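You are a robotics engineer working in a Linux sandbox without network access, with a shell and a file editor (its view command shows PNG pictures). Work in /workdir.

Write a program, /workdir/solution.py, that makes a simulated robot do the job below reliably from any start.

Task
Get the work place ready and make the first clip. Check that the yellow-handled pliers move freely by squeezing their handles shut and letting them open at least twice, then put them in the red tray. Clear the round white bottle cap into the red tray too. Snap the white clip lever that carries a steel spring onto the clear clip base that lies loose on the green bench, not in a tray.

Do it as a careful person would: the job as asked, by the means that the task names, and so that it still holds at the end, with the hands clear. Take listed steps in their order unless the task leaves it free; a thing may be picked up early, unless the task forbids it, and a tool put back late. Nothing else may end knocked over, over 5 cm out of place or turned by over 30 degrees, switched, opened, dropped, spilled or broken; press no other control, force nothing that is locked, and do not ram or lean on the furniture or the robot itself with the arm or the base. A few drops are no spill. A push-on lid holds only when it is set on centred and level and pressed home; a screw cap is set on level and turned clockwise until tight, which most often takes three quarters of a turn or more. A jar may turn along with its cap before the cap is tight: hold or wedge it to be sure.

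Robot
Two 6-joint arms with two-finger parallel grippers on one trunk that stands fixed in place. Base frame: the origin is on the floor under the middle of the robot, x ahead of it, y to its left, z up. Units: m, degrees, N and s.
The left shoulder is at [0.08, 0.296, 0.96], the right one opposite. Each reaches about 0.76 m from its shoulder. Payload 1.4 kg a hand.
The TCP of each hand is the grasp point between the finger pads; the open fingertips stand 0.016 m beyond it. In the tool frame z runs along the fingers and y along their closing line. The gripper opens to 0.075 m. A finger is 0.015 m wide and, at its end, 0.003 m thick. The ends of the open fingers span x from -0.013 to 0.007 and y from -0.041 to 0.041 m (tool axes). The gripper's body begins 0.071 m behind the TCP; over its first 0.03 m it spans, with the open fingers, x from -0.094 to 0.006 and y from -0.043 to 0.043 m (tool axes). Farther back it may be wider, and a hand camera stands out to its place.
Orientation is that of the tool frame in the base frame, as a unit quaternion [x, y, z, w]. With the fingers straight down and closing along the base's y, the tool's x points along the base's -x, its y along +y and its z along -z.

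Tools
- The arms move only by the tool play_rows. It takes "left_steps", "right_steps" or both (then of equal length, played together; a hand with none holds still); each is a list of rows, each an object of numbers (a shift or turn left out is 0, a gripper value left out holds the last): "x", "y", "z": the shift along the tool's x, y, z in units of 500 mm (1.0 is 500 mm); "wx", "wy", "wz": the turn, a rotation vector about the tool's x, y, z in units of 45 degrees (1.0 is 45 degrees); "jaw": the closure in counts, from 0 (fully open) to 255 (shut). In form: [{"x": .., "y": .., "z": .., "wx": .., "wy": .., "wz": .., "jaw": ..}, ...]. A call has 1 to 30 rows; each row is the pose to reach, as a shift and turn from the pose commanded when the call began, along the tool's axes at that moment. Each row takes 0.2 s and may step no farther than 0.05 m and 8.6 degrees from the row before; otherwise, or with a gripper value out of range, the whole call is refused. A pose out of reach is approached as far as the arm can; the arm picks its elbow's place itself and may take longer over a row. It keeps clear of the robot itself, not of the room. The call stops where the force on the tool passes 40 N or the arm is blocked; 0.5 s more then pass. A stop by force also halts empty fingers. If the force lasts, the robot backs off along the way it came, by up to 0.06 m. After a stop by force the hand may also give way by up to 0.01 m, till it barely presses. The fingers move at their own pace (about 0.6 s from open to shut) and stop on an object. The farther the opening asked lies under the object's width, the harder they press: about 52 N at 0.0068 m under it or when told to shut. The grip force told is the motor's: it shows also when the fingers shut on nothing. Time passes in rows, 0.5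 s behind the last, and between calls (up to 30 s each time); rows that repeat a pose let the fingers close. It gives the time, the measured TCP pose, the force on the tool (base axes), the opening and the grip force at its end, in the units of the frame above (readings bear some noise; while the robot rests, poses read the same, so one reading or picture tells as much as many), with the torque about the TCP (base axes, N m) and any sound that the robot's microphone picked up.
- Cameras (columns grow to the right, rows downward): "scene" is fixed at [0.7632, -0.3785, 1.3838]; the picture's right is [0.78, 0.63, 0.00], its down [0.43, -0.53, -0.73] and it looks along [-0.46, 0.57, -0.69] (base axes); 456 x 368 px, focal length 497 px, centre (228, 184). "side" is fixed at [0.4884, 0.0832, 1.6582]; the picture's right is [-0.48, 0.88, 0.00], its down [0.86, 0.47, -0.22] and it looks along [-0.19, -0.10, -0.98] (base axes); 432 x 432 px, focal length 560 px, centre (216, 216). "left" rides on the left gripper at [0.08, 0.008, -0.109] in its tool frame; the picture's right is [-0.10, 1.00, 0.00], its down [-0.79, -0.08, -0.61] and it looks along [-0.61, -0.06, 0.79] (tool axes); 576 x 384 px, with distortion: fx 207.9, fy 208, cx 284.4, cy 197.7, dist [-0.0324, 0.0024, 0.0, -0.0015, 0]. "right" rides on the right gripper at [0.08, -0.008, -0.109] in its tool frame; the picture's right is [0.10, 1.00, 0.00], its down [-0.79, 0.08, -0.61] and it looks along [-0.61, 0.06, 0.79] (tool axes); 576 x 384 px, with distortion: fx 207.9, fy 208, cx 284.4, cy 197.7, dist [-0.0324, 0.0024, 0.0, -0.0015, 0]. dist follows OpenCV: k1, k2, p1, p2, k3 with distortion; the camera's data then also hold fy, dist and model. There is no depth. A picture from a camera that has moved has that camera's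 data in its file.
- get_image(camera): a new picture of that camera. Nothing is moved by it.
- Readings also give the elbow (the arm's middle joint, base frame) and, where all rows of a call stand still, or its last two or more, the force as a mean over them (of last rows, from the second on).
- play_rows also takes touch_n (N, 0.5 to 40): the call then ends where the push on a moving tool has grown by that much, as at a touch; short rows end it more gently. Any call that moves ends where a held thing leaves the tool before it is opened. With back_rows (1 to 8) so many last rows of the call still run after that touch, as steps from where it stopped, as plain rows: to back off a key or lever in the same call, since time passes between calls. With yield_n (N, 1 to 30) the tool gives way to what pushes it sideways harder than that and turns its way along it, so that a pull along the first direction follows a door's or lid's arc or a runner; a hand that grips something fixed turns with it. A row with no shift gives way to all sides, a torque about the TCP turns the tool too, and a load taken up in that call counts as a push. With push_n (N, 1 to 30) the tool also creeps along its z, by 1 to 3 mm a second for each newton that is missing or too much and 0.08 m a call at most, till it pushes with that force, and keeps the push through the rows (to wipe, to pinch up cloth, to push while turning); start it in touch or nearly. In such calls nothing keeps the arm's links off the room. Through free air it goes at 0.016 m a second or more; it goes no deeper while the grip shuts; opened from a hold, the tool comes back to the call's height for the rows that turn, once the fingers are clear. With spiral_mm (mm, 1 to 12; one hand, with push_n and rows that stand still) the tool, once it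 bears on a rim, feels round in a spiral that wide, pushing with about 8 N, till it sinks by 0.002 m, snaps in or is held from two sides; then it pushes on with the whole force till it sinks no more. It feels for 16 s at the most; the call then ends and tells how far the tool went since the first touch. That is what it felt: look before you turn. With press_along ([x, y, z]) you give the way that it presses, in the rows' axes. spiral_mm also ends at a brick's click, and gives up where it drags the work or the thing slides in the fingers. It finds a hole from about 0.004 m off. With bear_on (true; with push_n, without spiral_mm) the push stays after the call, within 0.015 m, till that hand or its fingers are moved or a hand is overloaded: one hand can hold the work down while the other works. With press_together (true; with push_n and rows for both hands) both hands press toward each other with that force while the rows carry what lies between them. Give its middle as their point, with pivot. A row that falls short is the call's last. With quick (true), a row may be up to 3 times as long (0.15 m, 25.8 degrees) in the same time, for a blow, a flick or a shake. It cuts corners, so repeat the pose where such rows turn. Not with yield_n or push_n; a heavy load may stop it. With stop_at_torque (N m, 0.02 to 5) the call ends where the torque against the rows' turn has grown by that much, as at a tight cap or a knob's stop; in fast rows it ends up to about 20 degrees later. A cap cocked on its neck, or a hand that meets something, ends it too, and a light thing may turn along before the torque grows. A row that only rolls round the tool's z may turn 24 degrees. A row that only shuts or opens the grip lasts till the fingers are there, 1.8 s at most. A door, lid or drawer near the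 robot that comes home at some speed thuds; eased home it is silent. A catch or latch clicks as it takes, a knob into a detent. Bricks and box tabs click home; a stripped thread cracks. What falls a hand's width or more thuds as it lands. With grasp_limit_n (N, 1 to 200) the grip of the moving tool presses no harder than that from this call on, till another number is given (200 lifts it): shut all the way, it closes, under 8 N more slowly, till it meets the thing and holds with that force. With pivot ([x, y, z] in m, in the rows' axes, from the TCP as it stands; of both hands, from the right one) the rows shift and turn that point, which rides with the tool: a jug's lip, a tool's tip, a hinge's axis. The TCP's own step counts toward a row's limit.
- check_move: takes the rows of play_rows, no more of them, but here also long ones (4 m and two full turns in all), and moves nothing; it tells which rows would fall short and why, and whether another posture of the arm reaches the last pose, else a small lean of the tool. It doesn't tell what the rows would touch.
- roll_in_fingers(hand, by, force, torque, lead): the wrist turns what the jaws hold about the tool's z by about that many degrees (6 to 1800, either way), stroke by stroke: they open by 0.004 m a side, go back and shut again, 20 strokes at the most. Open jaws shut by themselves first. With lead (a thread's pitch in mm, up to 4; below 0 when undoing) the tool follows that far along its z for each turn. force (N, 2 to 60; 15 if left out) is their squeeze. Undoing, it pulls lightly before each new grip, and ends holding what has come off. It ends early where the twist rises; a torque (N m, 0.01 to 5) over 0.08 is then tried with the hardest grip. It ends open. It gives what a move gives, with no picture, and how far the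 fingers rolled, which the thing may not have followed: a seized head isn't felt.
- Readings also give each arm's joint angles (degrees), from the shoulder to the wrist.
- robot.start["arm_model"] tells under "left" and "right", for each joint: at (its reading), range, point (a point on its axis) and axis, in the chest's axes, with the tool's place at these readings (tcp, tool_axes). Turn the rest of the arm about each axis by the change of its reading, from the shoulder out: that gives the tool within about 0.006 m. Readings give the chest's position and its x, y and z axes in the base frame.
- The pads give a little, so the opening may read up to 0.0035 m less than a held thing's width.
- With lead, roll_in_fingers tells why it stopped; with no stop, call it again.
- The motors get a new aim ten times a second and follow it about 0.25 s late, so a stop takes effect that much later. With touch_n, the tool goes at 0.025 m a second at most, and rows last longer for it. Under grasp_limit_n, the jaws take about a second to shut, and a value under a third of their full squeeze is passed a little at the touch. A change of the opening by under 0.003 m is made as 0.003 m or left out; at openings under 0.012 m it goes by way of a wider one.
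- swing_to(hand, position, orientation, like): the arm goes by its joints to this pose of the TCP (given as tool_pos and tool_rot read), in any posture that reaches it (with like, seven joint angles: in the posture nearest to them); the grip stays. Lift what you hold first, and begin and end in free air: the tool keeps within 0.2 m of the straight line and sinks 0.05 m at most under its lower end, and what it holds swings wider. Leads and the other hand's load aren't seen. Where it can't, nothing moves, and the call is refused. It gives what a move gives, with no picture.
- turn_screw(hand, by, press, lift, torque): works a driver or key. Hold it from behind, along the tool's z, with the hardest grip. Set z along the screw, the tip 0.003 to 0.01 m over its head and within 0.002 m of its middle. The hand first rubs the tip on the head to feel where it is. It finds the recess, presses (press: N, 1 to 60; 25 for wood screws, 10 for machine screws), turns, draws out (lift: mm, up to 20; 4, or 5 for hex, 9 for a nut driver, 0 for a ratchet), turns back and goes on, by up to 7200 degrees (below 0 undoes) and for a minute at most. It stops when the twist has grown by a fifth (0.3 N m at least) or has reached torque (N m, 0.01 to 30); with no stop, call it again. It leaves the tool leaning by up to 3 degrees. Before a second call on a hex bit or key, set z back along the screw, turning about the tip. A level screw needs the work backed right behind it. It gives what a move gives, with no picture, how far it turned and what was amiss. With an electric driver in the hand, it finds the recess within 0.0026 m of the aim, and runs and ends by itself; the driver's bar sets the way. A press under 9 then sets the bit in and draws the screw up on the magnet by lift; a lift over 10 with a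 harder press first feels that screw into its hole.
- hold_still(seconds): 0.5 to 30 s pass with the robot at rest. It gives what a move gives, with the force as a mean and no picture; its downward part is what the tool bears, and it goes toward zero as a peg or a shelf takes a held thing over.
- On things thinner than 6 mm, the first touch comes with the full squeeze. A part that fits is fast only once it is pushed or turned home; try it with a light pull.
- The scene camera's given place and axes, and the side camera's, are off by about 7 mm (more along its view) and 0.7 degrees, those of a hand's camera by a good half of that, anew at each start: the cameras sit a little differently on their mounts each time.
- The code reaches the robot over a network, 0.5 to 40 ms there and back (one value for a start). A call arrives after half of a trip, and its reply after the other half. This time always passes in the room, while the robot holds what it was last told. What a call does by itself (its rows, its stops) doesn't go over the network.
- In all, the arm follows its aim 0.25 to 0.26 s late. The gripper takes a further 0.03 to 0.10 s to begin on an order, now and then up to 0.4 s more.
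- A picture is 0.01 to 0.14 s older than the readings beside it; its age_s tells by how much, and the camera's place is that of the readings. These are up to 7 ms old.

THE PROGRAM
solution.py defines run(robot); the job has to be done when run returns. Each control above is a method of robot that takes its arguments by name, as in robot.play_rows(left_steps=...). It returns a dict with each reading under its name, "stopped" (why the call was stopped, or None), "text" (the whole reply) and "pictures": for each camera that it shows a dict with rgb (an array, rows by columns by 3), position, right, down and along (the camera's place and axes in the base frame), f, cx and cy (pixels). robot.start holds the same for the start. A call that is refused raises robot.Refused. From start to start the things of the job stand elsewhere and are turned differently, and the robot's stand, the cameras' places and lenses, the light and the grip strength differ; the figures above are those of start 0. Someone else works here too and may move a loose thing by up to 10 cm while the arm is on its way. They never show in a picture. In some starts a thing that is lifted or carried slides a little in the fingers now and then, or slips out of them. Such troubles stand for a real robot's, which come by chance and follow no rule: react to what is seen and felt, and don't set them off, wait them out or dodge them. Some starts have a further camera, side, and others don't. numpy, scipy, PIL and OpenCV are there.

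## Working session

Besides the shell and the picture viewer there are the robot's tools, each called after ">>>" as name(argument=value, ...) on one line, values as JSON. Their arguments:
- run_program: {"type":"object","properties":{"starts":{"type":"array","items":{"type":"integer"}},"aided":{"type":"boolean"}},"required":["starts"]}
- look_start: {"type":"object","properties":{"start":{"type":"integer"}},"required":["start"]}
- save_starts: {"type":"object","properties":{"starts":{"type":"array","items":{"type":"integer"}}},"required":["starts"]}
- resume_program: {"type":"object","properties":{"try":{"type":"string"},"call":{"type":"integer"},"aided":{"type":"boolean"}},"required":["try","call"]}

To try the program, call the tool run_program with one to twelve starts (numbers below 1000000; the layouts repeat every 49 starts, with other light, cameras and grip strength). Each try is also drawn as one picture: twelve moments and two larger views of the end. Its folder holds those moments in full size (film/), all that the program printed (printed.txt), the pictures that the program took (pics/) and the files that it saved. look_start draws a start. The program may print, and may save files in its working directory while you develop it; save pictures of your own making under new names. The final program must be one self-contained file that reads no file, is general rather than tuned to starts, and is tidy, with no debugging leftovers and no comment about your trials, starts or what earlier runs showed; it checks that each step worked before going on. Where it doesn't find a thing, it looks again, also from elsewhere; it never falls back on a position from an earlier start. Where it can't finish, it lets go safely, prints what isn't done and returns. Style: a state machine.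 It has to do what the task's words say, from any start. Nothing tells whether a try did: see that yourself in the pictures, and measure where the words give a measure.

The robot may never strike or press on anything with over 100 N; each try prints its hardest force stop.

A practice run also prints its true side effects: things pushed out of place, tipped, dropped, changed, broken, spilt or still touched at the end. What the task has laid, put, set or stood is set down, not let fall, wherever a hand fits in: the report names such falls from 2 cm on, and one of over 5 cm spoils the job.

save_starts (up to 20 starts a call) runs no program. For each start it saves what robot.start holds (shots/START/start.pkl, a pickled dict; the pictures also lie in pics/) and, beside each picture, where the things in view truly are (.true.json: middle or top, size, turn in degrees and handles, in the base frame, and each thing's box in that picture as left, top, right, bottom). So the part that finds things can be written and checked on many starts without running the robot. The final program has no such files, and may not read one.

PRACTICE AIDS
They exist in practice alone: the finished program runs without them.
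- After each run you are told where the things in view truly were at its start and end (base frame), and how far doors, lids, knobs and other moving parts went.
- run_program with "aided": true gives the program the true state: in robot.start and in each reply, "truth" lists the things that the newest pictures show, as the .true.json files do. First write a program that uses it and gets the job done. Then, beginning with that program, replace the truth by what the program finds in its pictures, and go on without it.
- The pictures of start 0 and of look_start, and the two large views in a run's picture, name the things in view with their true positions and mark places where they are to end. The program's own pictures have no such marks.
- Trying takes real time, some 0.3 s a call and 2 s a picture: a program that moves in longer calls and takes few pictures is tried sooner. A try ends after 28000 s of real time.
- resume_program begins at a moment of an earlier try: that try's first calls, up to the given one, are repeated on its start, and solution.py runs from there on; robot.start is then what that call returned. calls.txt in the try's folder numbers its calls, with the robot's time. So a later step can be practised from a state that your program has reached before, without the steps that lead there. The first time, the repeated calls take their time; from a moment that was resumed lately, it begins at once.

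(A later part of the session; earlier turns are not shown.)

>>> run_program(starts=[53,57,62,65,76,94,50,51,54,56,59,61], aided=true)

```text
start 53: the program ran to its end; ended at 388 s after 323 calls; force stops 0; side effects: none; picture: runs/041_start53/film.png
truly, at the start (base frame, m): pliers handle middle [0.395, 0.034, 0.755], turned to -0.0 degrees (shut 0.0, open 18.0); long-nose pliers middle [0.404, 0.058, 0.755], turned 172.0 degrees; reject tray top [0.507, -0.107, 0.754], turned -14.0 degrees; white bottle cap middle [0.54, 0.039, 0.755], turned -61.0 degrees; clear clip base middle [0.642, 0.005, 0.753], turned 54.0 degrees; red reject tray middle [0.507, -0.107, 0.764], turned -14.0 degrees; sprung white clip lever middle [0.486, 0.161, 0.754], turned -135.0 degrees; press lever middle [0.347, 0.531, 0.911], turned to -0.0 degrees (shut 0.0, open 42.0); clip thumb lever middle [0.672, 0.073, 0.758], turned to -0.0 degrees (shut 0.0, open 8.0); small blue basket middle [0.619, 0.371, 0.801], turned 151.0 degrees
truly, at the end (base frame, m): pliers handle middle [0.483, -0.121, 0.774], turned to -0.0 degrees (shut 0.0, open 18.0); long-nose pliers middle [0.501, -0.103, 0.77], turned 148.0 degrees; reject tray top [0.507, -0.107, 0.754], turned -14.0 degrees; white bottle cap middle [0.539, -0.095, 0.759], turned -21.0 degrees; clear clip base middle [0.461, 0.102, 0.753], turned 64.0 degrees; press lever middle [0.347, 0.531, 0.911], turned to -0.0 degrees (shut 0.0, open 42.0); spring press middle [0.352, 0.536, 0.789], turned 135.0 degrees; small blue basket middle [0.619, 0.371, 0.801], turned 151.0 degrees; sprung white clip lever middle [0.46, 0.1, 0.754], turned 65.0 degrees
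truly, parts that move: pliers handle turns from 0 (shut) to 18 (open) degrees: -0 at the start, -0 to 18.5 on the way, -0 at the end; press lever turns from 0 (shut) to 42 (open) degrees: -0 at the start, -0 to -0 on the way, -0 at the end; clip thumb lever turns from 0 (shut) to 8 (open) degrees: -0 at the start, -0 to -0 on the way, -0 at the end; clip thumb lever turns from 0 (shut) to 8 (open) degrees: -0 at the start, -0 to -0 on the way, -0 at the end; clip thumb lever turns from 0 (shut) to 8 (open) degrees: -0 at the start, -0 to -0 on the way, -0 at the end; clip thumb lever turns from 0 (shut) to 8 (open) degrees: -0 at the start, -0 to -0 on the way, -0 at the end; clip thumb lever turns from 0 (shut) to 8 (open) degrees: -0 at the start, -0 to -0 on the way, -0 at the end; clip thumb lever turns from 0 (shut) to 8 (open) degrees: -0 at the start, -0 to -0 on the way, -0 at the end
Setback in snapping the lever onto the base: the base is not where it was
The job is done.

start 57: the program ran to its end; ended at 344 s after 308 calls; force stops 0; side effects: none; picture: runs/041_start57/film.png
truly, at the start (base frame, m): pliers handle middle [0.386, 0.028, 0.755], turned to -0.0 degrees (shut 0.0, open 18.0); long-nose pliers middle [0.383, 0.054, 0.755], turned -159.0 degrees; reject tray top [0.499, -0.189, 0.754], turned 70.0 degrees; white bottle cap middle [0.566, -0.066, 0.755], turned -48.0 degrees; clear clip base middle [0.546, 0.038, 0.753], turned 155.0 degrees; sprung white clip lever middle [0.416, 0.161, 0.754], turned -135.0 degrees; red reject tray middle [0.499, -0.189, 0.764], turned 70.0 degrees; small blue basket middle [0.548, 0.371, 0.801], turned 151.0 degrees; clip thumb lever middle [0.601, 0.073, 0.758], turned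 to -0.0 degrees (shut 0.0, open 8.0); finished spring clip middle [0.599, 0.072, 0.757], turned -159.0 degrees; clip thumb lever middle [0.638, 0.107, 0.758], turned to -0.0 degrees (shut 0.0, open 8.0); finished spring clip middle [0.636, 0.105, 0.757], turned -132.0 degrees; clip thumb lever middle [0.635, 0.039, 0.758], turned to -0.0 degrees (shut 0.0, open 8.0); finished spring clip middle [0.634, 0.037, 0.757], turned -127.0 degrees; yellow parts tray middle [0.653, 0.059, 0.759], turned 135.0 degrees; spring press middle [0.281, 0.536, 0.789], turned 135.0 degrees
truly, at the end (base frame, m): pliers handle middle [0.496, -0.205, 0.772], turned to -0.0 degrees (shut 0.0, open 18.0); long-nose pliers middle [0.471, -0.197, 0.773], turned -92.0 degrees; reject tray top [0.498, -0.189, 0.754], turned 70.0 degrees; white bottle cap middle [0.52, -0.171, 0.759], turned -8.0 degrees; clear clip base middle [0.452, 0.105, 0.753], turned 115.0 degrees; small blue basket middle [0.548, 0.371, 0.801], turned 151.0 degrees; red reject tray middle [0.498, -0.189, 0.764], turned 70.0 degrees; spring press middle [0.281, 0.536, 0.789], turned 135.0 degrees; sprung white clip lever middle [0.453, 0.102, 0.754], turned 114.0 degrees; steel clip spring middle [0.455, 0.097, 0.754], turned 114.0 degrees
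truly, parts that move: pliers handle turns from 0 (shut) to 18 (open) degrees: -0 at the start, -0 to 18.5 on the way, -0 at the end; clip thumb lever turns from 0 (shut) to 8 (open) degrees: -0 at the start, -0 to -0 on the way, -0 at the end; clip thumb lever turns from 0 (shut) to 8 (open) degrees: -0 at the start, -0 to -0 on the way, -0 at the end; clip thumb lever turns from 0 (shut) to 8 (open) degrees: -0 at the start, -0 to -0 on the way, -0 at the end; clip thumb lever turns from 0 (shut) to 8 (open) degrees: -0 at the start, -0 to -0 on the way, -0 at the end; clip thumb lever turns from 0 (shut) to 8 (open) degrees: -0 at the start, -0 to -0 on the way, -0 at the end; press lever turns from 0 (shut) to 42 (open) degrees: -0 at the start, -0 to -0 on the way, -0 at the end; clip thumb lever turns from 0 (shut) to 8 (open) degrees: -0 at the start, -0 to -0 on the way, -0 at the end
The job is done.

start 62: the program ran to its end; ended at 362 s after 344 calls; force stops 0; side effects: none; picture: runs/041_start62/film.png
truly, at the start (base frame, m): pliers handle middle [0.461, 0.03, 0.755], turned to -0.0 degrees (shut 0.0, open 18.0); long-nose pliers middle [0.436, 0.023, 0.755], turned -61.0 degrees; reject tray top [0.513, -0.103, 0.754], turned -127.0 degrees; white bottle cap middle [0.575, 0.036, 0.755], turned 6.0 degrees; clear clip base middle [0.557, 0.103, 0.753], turned 79.0 degrees; sprung white clip lever middle [0.522, 0.126, 0.754], turned -135.0 degrees; red reject tray middle [0.513, -0.103, 0.764], turned -127.0 degrees; press lever middle [0.383, 0.496, 0.911], turned to -0.0 degrees (shut 0.0, open 42.0); spring press middle [0.387, 0.5, 0.789], turned 135.0 degrees; small blue basket middle [0.654, 0.336, 0.801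], turned 151.0 degrees
truly, at the end (base frame, m): pliers handle middle [0.507, -0.114, 0.771], turned to -0.0 degrees (shut 0.0, open 18.0); long-nose pliers middle [0.485, -0.1, 0.772], turned -109.0 degrees; reject tray top [0.513, -0.102, 0.754], turned -127.0 degrees; white bottle cap middle [0.54, -0.092, 0.759], turned -15.0 degrees; clear clip base middle [0.467, 0.075, 0.753], turned 64.0 degrees; press lever middle [0.383, 0.496, 0.911], turned to -0.0 degrees (shut 0.0, open 42.0); spring press middle [0.387, 0.5, 0.789], turned 135.0 degrees
truly, parts that move: pliers handle turns from 0 (shut) to 18 (open) degrees: -0 at the start, -0 to 18.5 on the way, -0 at the end; press lever turns from 0 (shut) to 42 (open) degrees: -0 at the start, -0 to -0 on the way, -0 at the end; clip thumb lever turns from 0 (shut) to 8 (open) degrees: -0 at the start, -0 to -0 on the way, -0 at the end; clip thumb lever turns from 0 (shut) to 8 (open) degrees: -0 at the start, -0 to -0 on the way, -0 at the end; clip thumb lever turns from 0 (shut) to 8 (open) degrees: -0 at the start, -0 to -0 on the way, -0 at the end; clip thumb lever turns from 0 (shut) to 8 (open) degrees: -0 at the start, -0 to -0 on the way, -0 at the end; clip thumb lever turns from 0 (shut) to 8 (open) degrees: -0 at the start, -0 to -0 on the way, -0 at the end; clip thumb lever turns from 0 (shut) to 8 (open) degrees: -0 at the start, -0 to -0 on the way, -0 at the end
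The job is done.

start 65: the program ran to its end; ended at 348 s after 285 calls; force stops 0; side effects: none; picture: runs/041_start65/film.png
truly, at the start (base frame, m): pliers handle middle [0.455, -0.024, 0.755], turned to -0.0 degrees (shut 0.0, open 18.0); long-nose pliers middle [0.476, -0.009, 0.755], turned 139.0 degrees; reject tray top [0.661, -0.177, 0.754], turned 16.0 degrees; white bottle cap middle [0.542, -0.084, 0.755], turned -39.0 degrees; clear clip base middle [0.601, 0.067, 0.753], turned -73.0 degrees; sprung white clip lever middle [0.522, 0.126, 0.754], turned -135.0 degrees; press lever middle [0.383, 0.496, 0.911], turned to -0.0 degrees (shut 0.0, open 42.0); spring press middle [0.387, 0.5, 0.789], turned 135.0 degrees; red reject tray middle [0.661, -0.177, 0.764], turned 16.0 degrees; small blue basket middle [0.654, 0.336, 0.801], turned 151.0 degrees
truly, at the end (base frame, m): pliers handle middle [0.67, -0.172, 0.771], turned to -0.0 degrees (shut 0.0, open 18.0); long-nose pliers middle [0.678, -0.196, 0.772], turned 32.0 degrees; reject tray top [0.658, -0.175, 0.754], turned 16.0 degrees; white bottle cap middle [0.655, -0.167, 0.759], turned -38.0 degrees; clear clip base middle [0.454, 0.124, 0.753], turned 126.0 degrees; sprung white clip lever middle [0.456, 0.122, 0.754], turned 126.0 degrees; steel clip spring middle [0.459, 0.118, 0.754], turned 126.0 degrees
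truly, parts that move: pliers handle turns from 0 (shut) to 18 (open) degrees: -0 at the start, -0 to 18.5 on the way, -0 at the end; press lever turns from 0 (shut) to 42 (open) degrees: -0 at the start, -0 to -0 on the way, -0 at the end; clip thumb lever turns from 0 (shut) to 8 (open) degrees: -0 at the start, -0 to -0 on the way, -0 at the end; clip thumb lever turns from 0 (shut) to 8 (open) degrees: -0 at the start, -0 to -0 on the way, -0 at the end; clip thumb lever turns from 0 (shut) to 8 (open) degrees: -0 at the start, -0 to -0 on the way, -0 at the end; clip thumb lever turns from 0 (shut) to 8 (open) degrees: -0 at the start, -0 to -0 on the way, -0 at the end; clip thumb lever turns from 0 (shut) to 8 (open) degrees: -0 at the start, -0 to -0 on the way, -0 at the end; clip thumb lever turns from 0 (shut) to 8 (open) degrees: -0 at the start, -0 to -0 on the way, -0 at the end
Setback in snapping the lever onto the base: left arm: the base slipped out of the fingers
The job is done.

start 76: the program ran to its end; ended at 489 s after 463 calls; force stops 0; side effects: none; picture: runs/041_start76/film.png
truly, at the start (base frame, m): pliers handle middle [0.39, -0.014, 0.755], turned to -0.0 degrees (shut 0.0, open 18.0); long-nose pliers middle [0.374, -0.035, 0.755], turned -24.0 degrees; reject tray top [0.617, -0.106, 0.754], turned -134.0 degrees; white bottle cap middle [0.484, -0.092, 0.755], turned 94.0 degrees; clear clip base middle [0.397, 0.134, 0.753], turned -136.0 degrees; sprung white clip lever middle [0.451, 0.126, 0.754], turned -135.0 degrees; clip thumb lever middle [0.637, 0.038, 0.758], turned to -0.0 degrees (shut 0.0, open 8.0); small blue basket middle [0.583, 0.336, 0.801], turned 151.0 degrees; press lever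 middle [0.312, 0.496, 0.911], turned to -0.0 degrees (shut 0.0, open 42.0); clip thumb lever middle [0.673, 0.072, 0.758], turned to -0.0 degrees (shut 0.0, open 8.0); finished spring clip middle [0.671, 0.07, 0.757], turned -132.0 degrees; red reject tray middle [0.617, -0.106, 0.764], turned -134.0 degrees; clip thumb lever middle [0.671, 0.004, 0.758], turned to -0.0 degrees (shut 0.0, open 8.0); spring press middle [0.316, 0.5, 0.789], turned 135.0 degrees; yellow parts tray middle [0.688, 0.023, 0.759], turned 135.0 degrees; clip thumb lever middle [0.705, 0.04, 0.758], turned to -0.0 degrees (shut 0.0, open 8.0)
truly, at the end (base frame, m): pliers handle middle [0.621, -0.089, 0.772], turned to -0.0 degrees (shut 0.0, open 18.0); long-nose pliers middle [0.638, -0.108, 0.772], turned 56.0 degrees; reject tray top [0.617, -0.105, 0.754], turned -134.0 degrees; white bottle cap middle [0.598, -0.101, 0.759], turned 134.0 degrees; clear clip base middle [0.388, 0.144, 0.753], turned 95.0 degrees; press lever middle [0.312, 0.496, 0.911], turned to -0.0 degrees (shut 0.0, open 42.0); small blue basket middle [0.583, 0.336, 0.801], turned 151.0 degrees; sprung white clip lever middle [0.389, 0.141, 0.754], turned 94.0 degrees; steel clip spring middle [0.389, 0.136, 0.754], turned 94.0 degrees; spring press middle [0.316, 0.5, 0.789], turned 135.0 degrees
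truly, parts that move: pliers handle turns from 0 (shut) to 18 (open) degrees: -0 at the start, -0 to 18.5 on the way, -0 at the end; clip thumb lever turns from 0 (shut) to 8 (open) degrees: -0 at the start, -0 to -0 on the way, -0 at the end; press lever turns from 0 (shut) to 42 (open) degrees: -0 at the start, -0 to -0 on the way, -0 at the end; clip thumb lever turns from 0 (shut) to 8 (open) degrees: -0 at the start, -0 to -0 on the way, -0 at the end; clip thumb lever turns from 0 (shut) to 8 (open) degrees: -0 at the start, -0 to -0 on the way, -0 at the end; clip thumb lever turns from 0 (shut) to 8 (open) degrees: -0 at the start, -0 to -0 on the way, -0 at the end; clip thumb lever turns from 0 (shut) to 8 (open) degrees: -0 at the start, -0 to -0 on the way, -0 at the end; clip thumb lever turns from 0 (shut) to 8 (open) degrees: -0 at the start, -0 to -0 on the way, -0 at the end
Setback in checking the pliers: the pliers is not where it was
Setback in putting the pliers in the tray: right arm: the pliers slipped out of the fingers
Setback in putting the pliers in the tray: right arm: the pliers slipped out of the fingers
The job is done.

start 94: the program ran to its end; ended at 349 s after 268 calls; force stops 0; side effects: none; picture: runs/041_start94/film.png
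truly, at the start (base frame, m): pliers handle middle [0.37, -0.032, 0.755], turned to -0.0 degrees (shut 0.0, open 18.0); long-nose pliers middle [0.352, -0.013, 0.755], turned -123.0 degrees; reject tray top [0.571, -0.153, 0.754], turned 132.0 degrees; white bottle cap middle [0.671, -0.091, 0.755], turned -135.0 degrees; clear clip base middle [0.5, 0.085, 0.753], turned 104.0 degrees; sprung white clip lever middle [0.451, 0.126, 0.754], turned -135.0 degrees; red reject tray middle [0.571, -0.153, 0.764], turned 132.0 degrees; clip thumb lever middle [0.637, 0.038, 0.758], turned to -0.0 degrees (shut 0.0, open 8.0); small blue basket middle [0.583, 0.336, 0.801], turned 151.0 degrees; press lever middle [0.312, 0.496, 0.911], turned to -0.0 degrees (shut 0.0, open 42.0); clip thumb lever middle [0.673, 0.072, 0.758], turned to -0.0 degrees (shut 0.0, open 8.0); clip thumb lever middle [0.671, 0.004, 0.758], turned to -0.0 degrees (shut 0.0, open 8.0); yellow parts tray middle [0.688, 0.023, 0.759], turned 135.0 degrees; clip thumb lever middle [0.705, 0.04, 0.758], turned to -0.0 degrees (shut 0.0, open 8.0); spring press middle [0.316, 0.5, 0.789], turned 135.0 degrees; clip thumb lever middle [0.701, -0.026, 0.758], turned to -0.0 degrees (shut 0.0, open 8.0)
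truly, at the end (base frame, m): pliers handle middle [0.6, -0.155, 0.773], turned to -0.0 degrees (shut 0.0, open 18.0); long-nose pliers middle [0.575, -0.161, 0.77], turned -64.0 degrees; reject tray top [0.572, -0.154, 0.754], turned 132.0 degrees; white bottle cap middle [0.558, -0.155, 0.759], turned -114.0 degrees; clear clip base middle [0.427, 0.052, 0.753], turned -147.0 degrees; press lever middle [0.312, 0.496, 0.911], turned to -0.0 degrees (shut 0.0, open 42.0); small blue basket middle [0.583, 0.336, 0.801], turned 151.0 degrees; spring press middle [0.316, 0.5, 0.789], turned 135.0 degrees
truly, parts that move: pliers handle turns from 0 (shut) to 18 (open) degrees: -0 at the start, -0 to 18.5 on the way, -0 at the end; clip thumb lever turns from 0 (shut) to 8 (open) degrees: -0 at the start, -0 to -0 on the way, -0 at the end; press lever turns from 0 (shut) to 42 (open) degrees: -0 at the start, -0 to -0 on the way, -0 at the end; clip thumb lever turns from 0 (shut) to 8 (open) degrees: -0 at the start, -0 to -0 on the way, -0 at the end; clip thumb lever turns from 0 (shut) to 8 (open) degrees: -0 at the start, -0 to -0 on the way, -0 at the end; clip thumb lever turns from 0 (shut) to 8 (open) degrees: -0 at the start, -0 to -0 on the way, -0 at the end; clip thumb lever turns from 0 (shut) to 8 (open) degrees: -0 at the start, -0 to -0 on the way, -0 at the end; clip thumb lever turns from 0 (shut) to 8 (open) degrees: -0 at the start, -0 to -0 on the way, -0 at the end
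Setback in snapping the lever onto the base: the base is not where it was
Setback in snapping the lever onto the base: the fingers missed the base
The job is done.

start 50: the program ran to its end; ended at 362 s after 297 calls; force stops 0; side effects: none; picture: runs/041_start50/film.png
truly, at the start (base frame, m): pliers handle middle [0.349, 0.154, 0.755], turned to -0.0 degrees (shut 0.0, open 18.0); long-nose pliers middle [0.332, 0.173, 0.755], turned -125.0 degrees; reject tray top [0.455, -0.076, 0.754], turned -132.0 degrees; white bottle cap middle [0.588, -0.065, 0.755], turned -30.0 degrees; clear clip base middle [0.544, 0.105, 0.753], turned -119.0 degrees; red reject tray middle [0.455, -0.076, 0.764], turned -132.0 degrees; sprung white clip lever middle [0.451, 0.197, 0.754], turned -135.0 degrees; press lever middle [0.312, 0.567, 0.911], turned to -0.0 degrees (shut 0.0, open 42.0); small blue basket middle [0.583, 0.407, 0.801], turned 151.0 degrees; clip thumb lever middle [0.637, 0.109, 0.758], turned to -0.0 degrees (shut 0.0, open 8.0)
truly, at the end (base frame, m): pliers handle middle [0.453, -0.047, 0.774], turned to -0.0 degrees (shut 0.0, open 18.0); long-nose pliers middle [0.464, -0.07, 0.771], turned 38.0 degrees; reject tray top [0.455, -0.076, 0.754], turned -132.0 degrees; white bottle cap middle [0.448, -0.108, 0.759], turned -87.0 degrees; clear clip base middle [0.449, 0.103, 0.753], turned 126.0 degrees; press lever middle [0.312, 0.567, 0.911], turned to -0.0 degrees (shut 0.0, open 42.0); small blue basket middle [0.583, 0.407, 0.801], turned 151.0 degrees; sprung white clip lever middle [0.451, 0.101, 0.754], turned 126.0 degrees; steel clip spring middle [0.454, 0.097, 0.754], turned 126.0 degrees
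truly, parts that move: pliers handle turns from 0 (shut) to 18 (open) degrees: -0 at the start, -0 to 18.5 on the way, -0 at the end; press lever turns from 0 (shut) to 42 (open) degrees: -0 at the start, -0 to -0 on the way, -0 at the end; clip thumb lever turns from 0 (shut) to 8 (open) degrees: -0 at the start, -0 to -0 on the way, -0 at the end; clip thumb lever turns from 0 (shut) to 8 (open) degrees: -0 at the start, -0 to -0 on the way, -0 at the end; clip thumb lever turns from 0 (shut) to 8 (open) degrees: -0 at the start, -0 to -0 on the way, -0 at the end; clip thumb lever turns from 0 (shut) to 8 (open) degrees: -0 at the start, -0 to -0 on the way, -0 at the end; clip thumb lever turns from 0 (shut) to 8 (open) degrees: -0 at the start, -0 to -0 on the way, -0 at the end; clip thumb lever turns from 0 (shut) to 8 (open) degrees: -0 at the start, -0 to -0 on the way, -0 at the end
Setback in checking the pliers: the pliers is not where it was
The job is done.

start 51: the program ran to its end; ended at 462 s after 511 calls; force stops 0; side effects: none; picture: runs/041_start51/film.png
truly, at the start (base frame, m): pliers handle middle [0.407, 0.048, 0.755], turned to -0.0 degrees (shut 0.0, open 18.0); long-nose pliers middle [0.401, 0.023, 0.755], turned 0.0 degrees; reject tray top [0.457, -0.128, 0.754], turned 126.0 degrees; white bottle cap middle [0.607, -0.081, 0.755], turned -144.0 degrees; clear clip base middle [0.474, -0.031, 0.753], turned 133.0 degrees; sprung white clip lever middle [0.451, 0.126, 0.754], turned -135.0 degrees; red reject tray middle [0.457, -0.128, 0.764], turned 126.0 degrees; press lever middle [0.312, 0.496, 0.911], turned to -0.0 degrees (shut 0.0, open 42.0); small blue basket middle [0.583, 0.336, 0.801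], turned 151.0 degrees; clip thumb lever middle [0.637, 0.038, 0.758], turned to -0.0 degrees (shut 0.0, open 8.0); finished spring clip middle [0.634, 0.037, 0.757], turned -159.0 degrees; spring press middle [0.316, 0.5, 0.789], turned 135.0 degrees; clip thumb lever middle [0.673, 0.072, 0.758], turned to -0.0 degrees (shut 0.0, open 8.0); clip thumb lever middle [0.671, 0.004, 0.758], turned to -0.0 degrees (shut 0.0, open 8.0)
truly, at the end (base frame, m): pliers handle middle [0.482, -0.132, 0.773], turned to -0.0 degrees (shut 0.0, open 18.0); long-nose pliers middle [0.457, -0.136, 0.77], turned -71.0 degrees; reject tray top [0.458, -0.128, 0.754], turned 126.0 degrees; white bottle cap middle [0.436, -0.121, 0.759], turned 175.0 degrees; clear clip base middle [0.396, 0.039, 0.753], turned 108.0 degrees; press lever middle [0.312, 0.496, 0.911], turned to -0.0 degrees (shut 0.0, open 42.0); small blue basket middle [0.583, 0.336, 0.801], turned 151.0 degrees; spring press middle [0.316, 0.5, 0.789], turned 135.0 degrees; red reject tray middle [0.458, -0.128, 0.764], turned 126.0 degrees
truly, parts that move: pliers handle turns from 0 (shut) to 18 (open) degrees: -0 at the start, -0 to 18.5 on the way, -0 at the end; press lever turns from 0 (shut) to 42 (open) degrees: -0 at the start, -0 to -0 on the way, -0 at the end; clip thumb lever turns from 0 (shut) to 8 (open) degrees: -0 at the start, -0 to -0 on the way, -0 at the end; clip thumb lever turns from 0 (shut) to 8 (open) degrees: -0 at the start, -0 to -0 on the way, -0 at the end; clip thumb lever turns from 0 (shut) to 8 (open) degrees: -0 at the start, -0 to -0 on the way, -0 at the end; clip thumb lever turns from 0 (shut) to 8 (open) degrees: -0 at the start, -0 to -0 on the way, -0 at the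 end; clip thumb lever turns from 0 (shut) to 8 (open) degrees: -0 at the start, -0 to -0 on the way, -0 at the end; clip thumb lever turns from 0 (shut) to 8 (open) degrees: -0 at the start, -0 to -0 on the way, -0 at the end
Setback in checking the pliers: the pliers is not where it was
The job is done.

start 54: the program ran to its end; ended at 298 s after 254 calls; force stops 0; side effects: none; picture: runs/041_start54/film.png
truly, at the start (base frame, m): pliers handle middle [0.43, -0.075, 0.755], turned to -0.0 degrees (shut 0.0, open 18.0); long-nose pliers middle [0.404, -0.078, 0.755], turned -71.0 degrees; reject tray top [0.595, -0.167, 0.754], turned 57.0 degrees; white bottle cap middle [0.644, -0.08, 0.755], turned -136.0 degrees; clear clip base middle [0.385, 0.147, 0.753], turned 89.0 degrees; sprung white clip lever middle [0.451, 0.126, 0.754], turned -135.0 degrees; red reject tray middle [0.595, -0.167, 0.764], turned 57.0 degrees; clip thumb lever middle [0.637, 0.038, 0.758], turned to -0.0 degrees (shut 0.0, open 8.0); small blue basket middle [0.583, 0.336, 0.801], turned 151.0 degrees; press lever middle [0.312, 0.496, 0.911], turned to -0.0 degrees (shut 0.0, open 42.0); clip thumb lever middle [0.673, 0.072, 0.758], turned to -0.0 degrees (shut 0.0, open 8.0); clip thumb lever middle [0.671, 0.004, 0.758], turned to -0.0 degrees (shut 0.0, open 8.0); yellow parts tray middle [0.688, 0.023, 0.759], turned 135.0 degrees; clip thumb lever middle [0.705, 0.04, 0.758], turned to -0.0 degrees (shut 0.0, open 8.0); spring press middle [0.316, 0.5, 0.789], turned 135.0 degrees; clip thumb lever middle [0.701, -0.026, 0.758], turned to -0.0 degrees (shut 0.0, open 8.0)
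truly, at the end (base frame, m): pliers handle middle [0.6, -0.154, 0.772], turned to -0.0 degrees (shut 0.0, open 18.0); long-nose pliers middle [0.622, -0.168, 0.772], turned 73.0 degrees; reject tray top [0.592, -0.167, 0.754], turned 58.0 degrees; white bottle cap middle [0.573, -0.175, 0.759], turned 146.0 degrees; clear clip base middle [0.376, 0.152, 0.753], turned 120.0 degrees; press lever middle [0.312, 0.496, 0.911], turned to -0.0 degrees (shut 0.0, open 42.0); sprung white clip lever middle [0.377, 0.149, 0.754], turned 120.0 degrees; steel clip spring middle [0.38, 0.145, 0.754], turned 120.0 degrees; spring press middle [0.316, 0.5, 0.789], turned 135.0 degrees; small blue basket middle [0.583, 0.336, 0.801], turned 151.0 degrees
truly, parts that move: pliers handle turns from 0 (shut) to 18 (open) degrees: -0 at the start, -0 to 18.5 on the way, -0 at the end; clip thumb lever turns from 0 (shut) to 8 (open) degrees: -0 at the start, -0 to -0 on the way, -0 at the end; press lever turns from 0 (shut) to 42 (open) degrees: -0 at the start, -0 to -0 on the way, -0 at the end; clip thumb lever turns from 0 (shut) to 8 (open) degrees: -0 at the start, -0 to -0 on the way, -0 at the end; clip thumb lever turns from 0 (shut) to 8 (open) degrees: -0 at the start, -0 to -0 on the way, -0 at the end; clip thumb lever turns from 0 (shut) to 8 (open) degrees: -0 at the start, -0 to -0 on the way, -0 at the end; clip thumb lever turns from 0 (shut) to 8 (open) degrees: -0 at the start, -0 to -0 on the way, -0 at the end; clip thumb lever turns from 0 (shut) to 8 (open) degrees: -0 at the start, -0 to -0 on the way, -0 at the end
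The job is done.

start 56: the program crashed; ended at 669 s after 909 calls; force stops 0; side effects: none; picture: runs/041_start56/film.png
truly, at the start (base frame, m): pliers handle middle [0.379, 0.03, 0.755], turned to -0.0 degrees (shut 0.0, open 18.0); long-nose pliers middle [0.359, 0.015, 0.755], turned -40.0 degrees; reject tray top [0.532, -0.086, 0.754], turned 78.0 degrees; white bottle cap middle [0.59, 0.049, 0.755], turned -42.0 degrees; clear clip base middle [0.471, 0.084, 0.753], turned -139.0 degrees; red reject tray middle [0.532, -0.086, 0.764], turned 78.0 degrees; sprung white clip lever middle [0.486, 0.161, 0.754], turned -135.0 degrees; press lever middle [0.347, 0.531, 0.911], turned to -0.0 degrees (shut 0.0, open 42.0)
truly, at the end (base frame, m): pliers handle middle [0.516, -0.063, 0.773], turned to -0.0 degrees (shut 0.0, open 18.0); long-nose pliers middle [0.537, -0.078, 0.77], turned 68.0 degrees; reject tray top [0.536, -0.085, 0.754], turned 80.0 degrees; white bottle cap middle [0.55, -0.116, 0.759], turned -40.0 degrees; clear clip base middle [0.484, 0.078, 0.753], turned -149.0 degrees; sprung white clip lever middle [0.511, 0.121, 0.751], turned 150.0 degrees; red reject tray middle [0.536, -0.085, 0.764], turned 80.0 degrees; clip thumb lever middle [0.672, 0.073, 0.758], turned to -0.0 degrees (shut 0.0, open 8.0); clip thumb lever middle [0.706, 0.039, 0.758], turned to -0.0 degrees (shut 0.0, open 8.0); finished spring clip middle [0.707, 0.105, 0.757], turned -132.0 degrees; clip thumb lever middle [0.709, 0.107, 0.758], turned to -0.0 degrees (shut 0.0, open 8.0); yellow parts tray middle [0.723, 0.059, 0.759], turned 135.0 degrees; clip thumb lever middle [0.741, 0.075, 0.758], turned to -0.0 degrees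 (shut 0.0, open 8.0); clip thumb lever middle [0.736, 0.009, 0.758], turned to -0.0 degrees (shut 0.0, open 8.0); clip thumb lever middle [0.771, 0.045, 0.758], turned to -0.0 degrees (shut 0.0, open 8.0); small blue basket middle [0.619, 0.371, 0.801], turned 151.0 degrees
truly, parts that move: pliers handle turns from 0 (shut) to 18 (open) degrees: -0 at the start, -0 to 18.5 on the way, -0 at the end; press lever turns from 0 (shut) to 42 (open) degrees: -0 at the start, -0 to -0 on the way, -0 at the end; clip thumb lever turns from 0 (shut) to 8 (open) degrees: -0 at the start, -0 to -0 on the way, -0 at the end; clip thumb lever turns from 0 (shut) to 8 (open) degrees: -0 at the start, -0 to -0 on the way, -0 at the end; clip thumb lever turns from 0 (shut) to 8 (open) degrees: -0 at the start, -0 to -0 on the way, -0 at the end; clip thumb lever turns from 0 (shut) to 8 (open) degrees: -0 at the start, -0 to -0 on the way, -0 at the end; clip thumb lever turns from 0 (shut) to 8 (open) degrees: -0 at the start, -0 to -0 on the way, -0 at the end; clip thumb lever turns from 0 (shut) to 8 (open) degrees: -0 at the start, -0 to -0 on the way, -0 at the end
ot where it was
Setback in snapping the lever onto the base: the lever did not snap onto the base
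Setback in snapping the lever onto the base: the posts did not enter the lever's notches
Traceback (most recent call last):
  File "solution.py", line 1733, in run
    try: _run0(robot)
         ~~~~~^^^^^^^
  File "solution.py", line 1724, in run
    job.run()
    ~~~~~~~^^
  File "solution.py", line 1577, in run
    action()
    ~~~~~~^^
  File "solution.py", line 1627, in make_clip
    self.choose(BASE, [Option(PLENTY, option.hand, SEAT_GRASP)])
    ~~~~~~~~~~~^^^^^^^^^^^^^^^^^^^^^^^^^^^^^^^^^^^^^^^^^^^^^^^^^
  File "solution.py", line 1678, in new
    t=_time.process_time(); r=old(self,*a,**k); after(self,r,_time.process_time()-t,*a,**k); return r
                              ~~~^^^^^^^^^^^^^
  File "solution.py", line 1510, in choose
    self.carry(kind, relay, kind)
    ~~~~~~~~~~^^^^^^^^^^^^^^^^^^^
  File "solution.py", line 1497, in carry
    arm = self.take(kind, option)
  File "solution.py", line 1678, in new
    t=_time.process_time(); r=old(self,*a,**k); after(self,r,_time.process_time()-t,*a,**k); return r
                              ~~~^^^^^^^^^^^^^
  File "solution.py", line 1449, in take
    arm, grasp = self.reach(kind, option), option.grasp
                 ~~~~~~~~~~^^^^^^^^^^^^^^
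  File "solution.py", line 1678, in new
    t=_time.process_time(); r=old(self,*a,**k); after(self,r,_time.process_time()-t,*a,**k); return r
                              ~~~^^^^^^^^^^^^^
  File "solution.py", line 1441, in reach
    arm.settle(tool(0)(FINGERTIP), (0.8 * MM, 0.5 * MM))
    ~~~~~~~~~~^^^^^^^^^^^^^^^^^^^^^^^^^^^^^^^^^^^^^^^^^^
  File "solution.py", line 936, in settle
    self.nudge(0.7 * miss * min(1.0, 0.008 / np.linalg.norm(miss)))
    ~~~~~~~~~~^^^^^^^^^^^^^^^^^^^^^^^^^^^^^^^^^^^^^^^^^^^^^^^^^^^^^
  File "solution.py", line 926, in nudge
    self.play([command])
    ~~~~~~~~~^^^^^^^^^^^
  File "solution.py", line 884, in play
    reply = self.robot.play_rows(**{self.hand + "_steps": rows}, **options)
  File "solution.py", line 1660, in f
    if time.time()-s.t0>globals().get('WALL',2100): raise RuntimeError('wall limit')
                                                    ^^^^^^^^^^^^^^^^^^^^^^^^^^^^^^^^
RuntimeError: wall limit

start 59: the program crashed; ended at 754 s after 1006 calls; force stops 0; side effects: lever is still touched; picture: runs/041_start59/film.png
truly, at the start (base frame, m): pliers handle middle [0.347, 0.058, 0.755], turned to -0.0 degrees (shut 0.0, open 18.0); long-nose pliers middle [0.364, 0.077, 0.755], turned 152.0 degrees; reject tray top [0.481, -0.088, 0.754], turned -48.0 degrees; white bottle cap middle [0.616, -0.063, 0.755], turned -118.0 degrees; clear clip base middle [0.492, 0.011, 0.753], turned -35.0 degrees; sprung white clip lever middle [0.451, 0.126, 0.754], turned -135.0 degrees; red reject tray middle [0.481, -0.088, 0.764], turned -48.0 degrees; press lever middle [0.312, 0.496, 0.911], turned to -0.0 degrees (shut 0.0, open 42.0); small blue basket middle [0.583, 0.336, 0.801], turned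 151.0 degrees; clip thumb lever middle [0.637, 0.038, 0.758], turned to -0.0 degrees (shut 0.0, open 8.0); finished spring clip middle [0.634, 0.037, 0.757], turned -159.0 degrees; clip thumb lever middle [0.671, 0.004, 0.758], turned to -0.0 degrees (shut 0.0, open 8.0); spring press middle [0.316, 0.5, 0.789], turned 135.0 degrees; finished spring clip middle [0.669, 0.002, 0.757], turned -127.0 degrees; clip thumb lever middle [0.673, 0.072, 0.758], turned to -0.0 degrees (shut 0.0, open 8.0); finished spring clip middle [0.671, 0.07, 0.757], turned -132.0 degrees
truly, at the end (base frame, m): pliers handle middle [0.49, -0.095, 0.771], turned to -0.0 degrees (shut 0.0, open 18.0); long-nose pliers middle [0.472, -0.113, 0.772], turned -29.0 degrees; reject tray top [0.481, -0.088, 0.754], turned -47.0 degrees; white bottle cap middle [0.477, -0.058, 0.759], turned -37.0 degrees; clear clip base middle [0.413, 0.042, 0.753], turned 63.0 degrees; steel clip spring middle [0.41, 0.035, 0.759], turned 62.0 degrees; sprung white clip lever middle [0.412, 0.04, 0.76], turned 62.0 degrees; red reject tray middle [0.481, -0.088, 0.764], turned -47.0 degrees; finished spring clip middle [0.634, 0.037, 0.757], turned -159.0 degrees; clip thumb lever middle [0.637, 0.038, 0.758], turned to -0.0 degrees (shut 0.0, open 8.0); finished spring clip middle [0.669, 0.002, 0.757], turned -127.0 degrees; clip thumb lever middle [0.671, 0.004, 0.758], turned to -0.0 degrees (shut 0.0, open 8.0); finished spring clip middle [0.671, 0.07, 0.757], turned -132.0 degrees; clip thumb lever middle [0.673, 0.072, 0.758], turned to -0.0 degrees (shut 0.0, open 8.0); yellow parts tray middle [0.688, 0.023, 0.759], turned 135.0 degrees; finished spring clip middle [0.703, 0.038, 0.757], turned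 -138.0 degrees
truly, parts that move: pliers handle turns from 0 (shut) to 18 (open) degrees: -0 at the start, -0 to 18.5 on the way, -0 at the end; press lever turns from 0 (shut) to 42 (open) degrees: -0 at the start, -0 to -0 on the way, -0 at the end; clip thumb lever turns from 0 (shut) to 8 (open) degrees: -0 at the start, -0 to -0 on the way, -0 at the end; clip thumb lever turns from 0 (shut) to 8 (open) degrees: -0 at the start, -0 to -0 on the way, -0 at the end; clip thumb lever turns from 0 (shut) to 8 (open) degrees: -0 at the start, -0 to -0 on the way, -0 at the end; clip thumb lever turns from 0 (shut) to 8 (open) degrees: -0 at the start, -0 to -0 on the way, -0 at the end; clip thumb lever turns from 0 (shut) to 8 (open) degrees: -0 at the start, -0 to -0 on the way, -0 at the end; clip thumb lever turns from 0 (shut) to 8 (open) degrees: -0 at the start, -0 to -0 on the way, -0 at the end
Setback in snapping the lever onto the base: left arm: the lever slipped out of the fingers
Setback in snapping the lever onto the base: the posts did not enter the lever's notches
Traceback (most recent call last):
  File "solution.py", line 1733, in run
    try: _run0(robot)
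         ~~~~~^^^^^^^
  File "solution.py", line 1724, in run
    job.run()
    ~~~~~~~^^
  File "solution.py", line 1577, in run
    action()
    ~~~~~~^^
  File "solution.py", line 1632, in make_clip
    self.snapped = seating.run()
                   ~~~~~~~~~~~^^
  File "solution.py", line 1332, in run
    if any(self.dips_in() for _ in range(3)):
       ~~~^^^^^^^^^^^^^^^^^^^^^^^^^^^^^^^^^^
  File "solution.py", line 1332, in <genexpr>
    if any(self.dips_in() for _ in range(3)):
           ~~~~~~~~~~~~^^
  File "solution.py", line 1678, in new
    t=_time.process_time(); r=old(self,*a,**k); after(self,r,_time.process_time()-t,*a,**k); return r
                              ~~~^^^^^^^^^^^^^
  File "solution.py", line 1301, in dips_in
    self.line_up(self.odds.aim(), HOVER, 0.33 * MM)
    ~~~~~~~~~~~~^^^^^^^^^^^^^^^^^^^^^^^^^^^^^^^^^^^
  File "solution.py", line 1678, in new
    t=_time.process_time(); r=old(self,*a,**k); after(self,r,_time.process_time()-t,*a,**k); return r
                              ~~~^^^^^^^^^^^^^
  File "solution.py", line 1276, in line_up
    self.arm.nudge(0.7 * self.estimate.place(BASE).rot @ shift, self.notches)
    ~~~~~~~~~~~~~~^^^^^^^^^^^^^^^^^^^^^^^^^^^^^^^^^^^^^^^^^^^^^^^^^^^^^^^^^^^
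  File "solution.py", line 926, in nudge
    self.play([command])
    ~~~~~~~~~^^^^^^^^^^^
  File "solution.py", line 884, in play
    reply = self.robot.play_rows(**{self.hand + "_steps": rows}, **options)
  File "solution.py", line 1660, in f
    if time.time()-s.t0>globals().get('WALL',2100): raise RuntimeError('wall limit')
                                                    ^^^^^^^^^^^^^^^^^^^^^^^^^^^^^^^^
RuntimeError: wall limit

start 61: the program ran to its end; ended at 356 s after 279 calls; force stops 0; side effects: none; picture: runs/041_start61/film.png
truly, at the start (base frame, m): pliers handle middle [0.393, 0.017, 0.755], turned to -0.0 degrees (shut 0.0, open 18.0); long-nose pliers middle [0.375, -0.001, 0.755], turned -31.0 degrees; reject tray top [0.51, -0.087, 0.754], turned -106.0 degrees; white bottle cap middle [0.559, -0.177, 0.755], turned 159.0 degrees; clear clip base middle [0.444, 0.022, 0.753], turned 159.0 degrees; sprung white clip lever middle [0.416, 0.09, 0.754], turned -135.0 degrees; red reject tray middle [0.51, -0.087, 0.764], turned -106.0 degrees; press lever middle [0.277, 0.461, 0.911], turned to -0.0 degrees (shut 0.0, open 42.0); small blue basket middle [0.548, 0.301, 0.801], turned 151.0 degrees; clip thumb lever middle [0.601, 0.003, 0.758], turned to -0.0 degrees (shut 0.0, open 8.0); finished spring clip middle [0.599, 0.001, 0.757], turned -159.0 degrees
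truly, at the end (base frame, m): pliers handle middle [0.495, -0.064, 0.773], turned to -0.0 degrees (shut 0.0, open 18.0); long-nose pliers middle [0.513, -0.082, 0.77], turned 59.0 degrees; reject tray top [0.51, -0.087, 0.754], turned -106.0 degrees; white bottle cap middle [0.52, -0.116, 0.759], turned 158.0 degrees; clear clip base middle [0.393, 0.032, 0.753], turned 61.0 degrees; small blue basket middle [0.548, 0.301, 0.801], turned 151.0 degrees; spring press middle [0.281, 0.465, 0.789], turned 135.0 degrees
truly, parts that move: pliers handle turns from 0 (shut) to 18 (open) degrees: -0 at the start, -0 to 18.5 on the way, -0 at the end; press lever turns from 0 (shut) to 42 (open) degrees: -0 at the start, -0 to -0 on the way, -0 at the end; clip thumb lever turns from 0 (shut) to 8 (open) degrees: -0 at the start, -0 to -0 on the way, -0 at the end; clip thumb lever turns from 0 (shut) to 8 (open) degrees: -0 at the start, -0 to -0 on the way, -0 at the end; clip thumb lever turns from 0 (shut) to 8 (open) degrees: -0 at the start, -0 to -0 on the way, -0 at the end; clip thumb lever turns from 0 (shut) to 8 (open) degrees: -0 at the start, -0 to -0 on the way, -0 at the end; clip thumb lever turns from 0 (shut) to 8 (open) degrees: -0 at the start, -0 to -0 on the way, -0 at the end; clip thumb lever turns from 0 (shut) to 8 (open) degrees: -0 at the start, -0 to -0 on the way, -0 at the end
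The job is done.
```

```bash
cd /workdir; for d in runs/041_*; do echo "$d misses $(grep -c 'missed at' $d/dbg.txt) IN $(grep -c '  IN' $d/dbg.txt) $(grep 'pull' $d/dbg.txt | cut -c1-100 | tr '\n' ' ')"; done; grep -v "lined\|lowered" runs/041_start56/dbg.txt | sed -n '/choose lever/,$p' | cut -c1-150 | head -110
```

```text
runs/041_start50 misses 3 IN 1 [288] pull True [ 0.25 -0.63  0.  ] T [-1.  0. -0.] 0 5|5 base z 761.0 
runs/041_start51 misses 16 IN 1 [504] pull True [-0.28 -0.22  0.  ] T [-0. -0. -1.] -2 5|5 base z 761.0 
runs/041_start53 misses 3 IN 1 [316] pull True [-0.31 -0.97  0.  ] T [ 1.  0. -1.] 1 5|5 base z 761.0 
runs/041_start54 misses 1 IN 1 [247] pull True [ 0.11 -0.11  0.  ] T [1. 0. 0.] 0 4|4 base z 761.0 
runs/041_start56 misses 30 IN 1 [203] pull False [-3.64 -3.82 -0.  ] T [ 1. -1. 11.] -1 8|0 base z 753.0 
runs/041_start57 misses 5 IN 1 [300] pull True [ 0.11 -0.1   0.  ] T [-0.  0. -1.] -1 4|3 base z 761.0 
runs/041_start59 misses 38 IN 0 
runs/041_start61 misses 3 IN 1 [271] pull True [ 0.18 -0.39  0.  ] T [-0. -1.  0.] 0 4|4 base z 762.0 
runs/041_start62 misses 6 IN 1 [337] pull True [-0.05 -0.26 -0.  ] T [-0. -0.  0.] 0 4|4 base z 763.0 
runs/041_start65 misses 2 IN 1 [278] pull True [-0.09 -0.34  0.  ] T [ 0. -0. -0.] 0 4|4 base z 760.0 
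runs/041_start76 misses 9 IN 1 [456] pull True [0.07 0.45 0.  ] T [-0.  0. -0.] -1 4|4 base z 759.0 
runs/041_start94 misses 0 IN 1 [260] pull True [ 0.82 -0.2   0.  ] T [1. 0. 0.] -3 4|4 base z 759.0 
[141] choose lever left ease 2.8 face 0 lean 23 bank 0
[141] choose base left ease 10.1 face 0 lean 10 bank 0
[157] reached lever miss [ 0.41 -0.17  0.32] q [-21.  43.  93.  30.  19.  62.]
[160] took lever gap 14.3 held [ 8.16  0.   14.02]
[165] behind gap 14.3 held [ 9.37  0.18 14.02] q [-26.  51.  77.  46.   7.  65.] T [ 1. -2.  6.] 0 2|0
[176]   felt at z 6.6
[193]   IN [-1.59 -1.58  1.31]
[194]     press 5 z 0.8 Fz 5.5 gap 14.3 
[195]     press 9 z -0.2 Fz 9.3 gap 14.3 
[196]     press 13 z -1.1 Fz 11.8 gap 14.3 
[197]     press 16 z -2.0 Fz 13.9 gap 14.3 
[198]     press 19 z -2.8 Fz 17.5 gap 14.3 
[199]     press 22 z -3.9 Fz 20.7 gap 14.3 
[200]     press 26 z -4.9 Fz 24.0 gap 14.3 
[201]     press 1 z 0.8 Fz 4.4 gap 14.2 
[203] pull False [-3.64 -3.82 -0.  ] T [ 1. -1. 11.] -1 8|0 base z 753.0
Setback in snapping the lever onto the base: the lever did not snap onto the base
[214] set down lever
[214] choose lever left ease 11.1 face 0 lean 23 bank 0
[214] choose base left ease 6.3 face 0 lean 10 bank 0
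[241] reached lever miss [-0.82  0.13 -0.05] q [-24.  35. 111.  12. -15. -35.]
[244] took lever gap 14.1 held [ 7.5  0.  13.9]
[249] behind gap 14.1 held [ 9.42  0.24 13.9 ] q [-25.  51.  76.  46.   7.  67.] T [-1. -1.  6.] -1 13|0
[265]   felt at z 4.4
[283]   missed at [-1.07  0.85] z 4.3 T [-1.  1.  4.] 0 13|1
[298]   missed at [-1.25  1.01] z 4.2 T [-1.  1.  4.] 0 13|1
[326]   missed at [-2.27  2.07] z 5.3 T [-2.  3.  5.] 0 13|0
[331] behind gap 14.1 held [ 9.64  0.21 13.9 ] q [-25.  50.  78.  45.   7.  67.] T [-1. -4.  7.] 0 13|0
[355]   missed at [-0.66  0.49] z 3.5 T [-1.  1.  4.] -1 12|1
[368]   missed at [-2.5  2.4] z 5.8 T [-2.  3.  6.] -1 12|0
[387]   missed at [ 1.11 -0.56] z 2.8 T [ 1. -0.  5.] 0 13|0
[392] behind gap 14.1 held [ 9.48  0.12 13.9 ] q [-26.  51.  77.  46.   7.  67.] T [ 1. -1.  8.] 0 13|0
[402]   missed at [-0.44  0.74] z 2.9 T [1. 1. 3.] 0 13|4
[430]   missed at [-0.3  -0.61] z 4.1 T [ 0. -2.  4.] 0 13|1
[447]   missed at [1.9  0.08] z 3.0 T [-0. -0.  1.] 0 12|7
[452] behind gap 14.1 held [ 9.49  0.14 13.9 ] q [-26.  50.  78.  45.   7.  67.] T [ 0. -3.  6.] -1 13|0
[458]   missed at [2.83 0.34] z 4.3 T [-1.  0.  1.] 1 13|10
[486]   missed at [2.02 0.17] z 3.7 T [-0. -0.  2.] 0 12|7
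[499]   missed at [-1.06  1.28] z 4.2 T [-1.  2.  4.] -1 12|1
[504] behind gap 14.1 held [ 9.49  0.3  13.9 ] q [-25.  50.  78.  45.   8.  67.] T [ 0. -3.  6.] 0 13|0
[526]   missed at [-1.47  0.98] z 4.7 T [-1.  1.  5.] 0 12|0
[545]   missed at [-0.88  0.81] z 3.8 T [-1.  1.  4.] 0 12|0
[560]   missed at [-1.75  0.41] z 3.5 T [-2.  1.  4.] 0 12|0
[565] behind gap 14.1 held [ 9.34  0.19 13.9 ] q [-25.  50.  79.  45.   7.  67.] T [ 1. -5.  5.] 0 13|0
[579]   missed at [-0.71  0.71] z 3.8 T [-1.  1.  4.] 0 13|1
[607]   missed at [ 2.8  -0.38] z 3.4 T [-1.  1.  1.] -1 11|8
[624]   missed at [-0.45  0.01] z 4.2 T [-0.  0.  3.] -2 11|2
[629] behind gap 14.1 held [ 9.41  0.1  13.9 ] q [-25.  51.  77.  46.   8.  68.] T [ 1. -5.  5.] 0 13|0
[645]   missed at [-1.89  3.  ] z 4.6 T [-1.  3.  5.] 0 12|0
[668]   missed at [ 2.52 -0.11] z 3.1 T [-0.  0.  1.] 0 12|10
[685]   missed at [-0.36 -0.85] z 4.5 T [-0. -1.  4.] -2 11|2
[690] behind gap 14.1 held [ 9.55  0.17 13.9 ] q [-24.  52.  75.  47.   8.  69.] T [ 1. -5.  6.] 0 13|0
[708]   missed at [-0.84  1.69] z 3.8 T [-1.  1.  4.] -1 12|1
[729]   missed at [-0.81  1.23] z 4.2 T [-1.  1.  4.] 0 12|0
[748]   missed at [-0.16  0.29] z 4.2 T [-0.  0.  4.] 1 12|0
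[753] behind gap 14.1 held [ 9.26  0.18 13.9 ] q [-24.  51.  76.  47.   8.  69.] T [-0. -4.  7.] 0 13|0
[773]   missed at [-1.54  0.49] z 4.6 T [-1. -4.  4.] 16 12|1
[800]   missed at [-1.6   0.36] z 3.9 T [-1. -3.  4.] 17 12|4
[813]   missed at [-0.42  0.58] z 4.1 T [ 1. -3.  4.] 17 13|2
[820] behind gap 14.1 held [ 8.98  0.09 13.9 ] q [-26.  55.  69.  47.   6.  52.] T [ 0. -2.  5.] -4 13|0
[840]   missed at [-0.73 -0.33] z 3.9 T [1. 0. 4.] -3 13|2
[855]   missed at [-0.83  0.4 ] z 3.9 T [-0.  1.  3.] -3 12|2
[882]   missed at [-0.56 -0.54] z 4.2 T [1. 0. 5.] -3 13|0
Setback in snapping the lever onto the base: the posts did not enter the lever's notches
[894] set down lever
[894] choose lever left ease 11.1 face 0 lean 23 bank 0
[894] relay 2.1s base left ease 11.3 face 0 lean 20 bank 0 goal [450. 100.] 120
```

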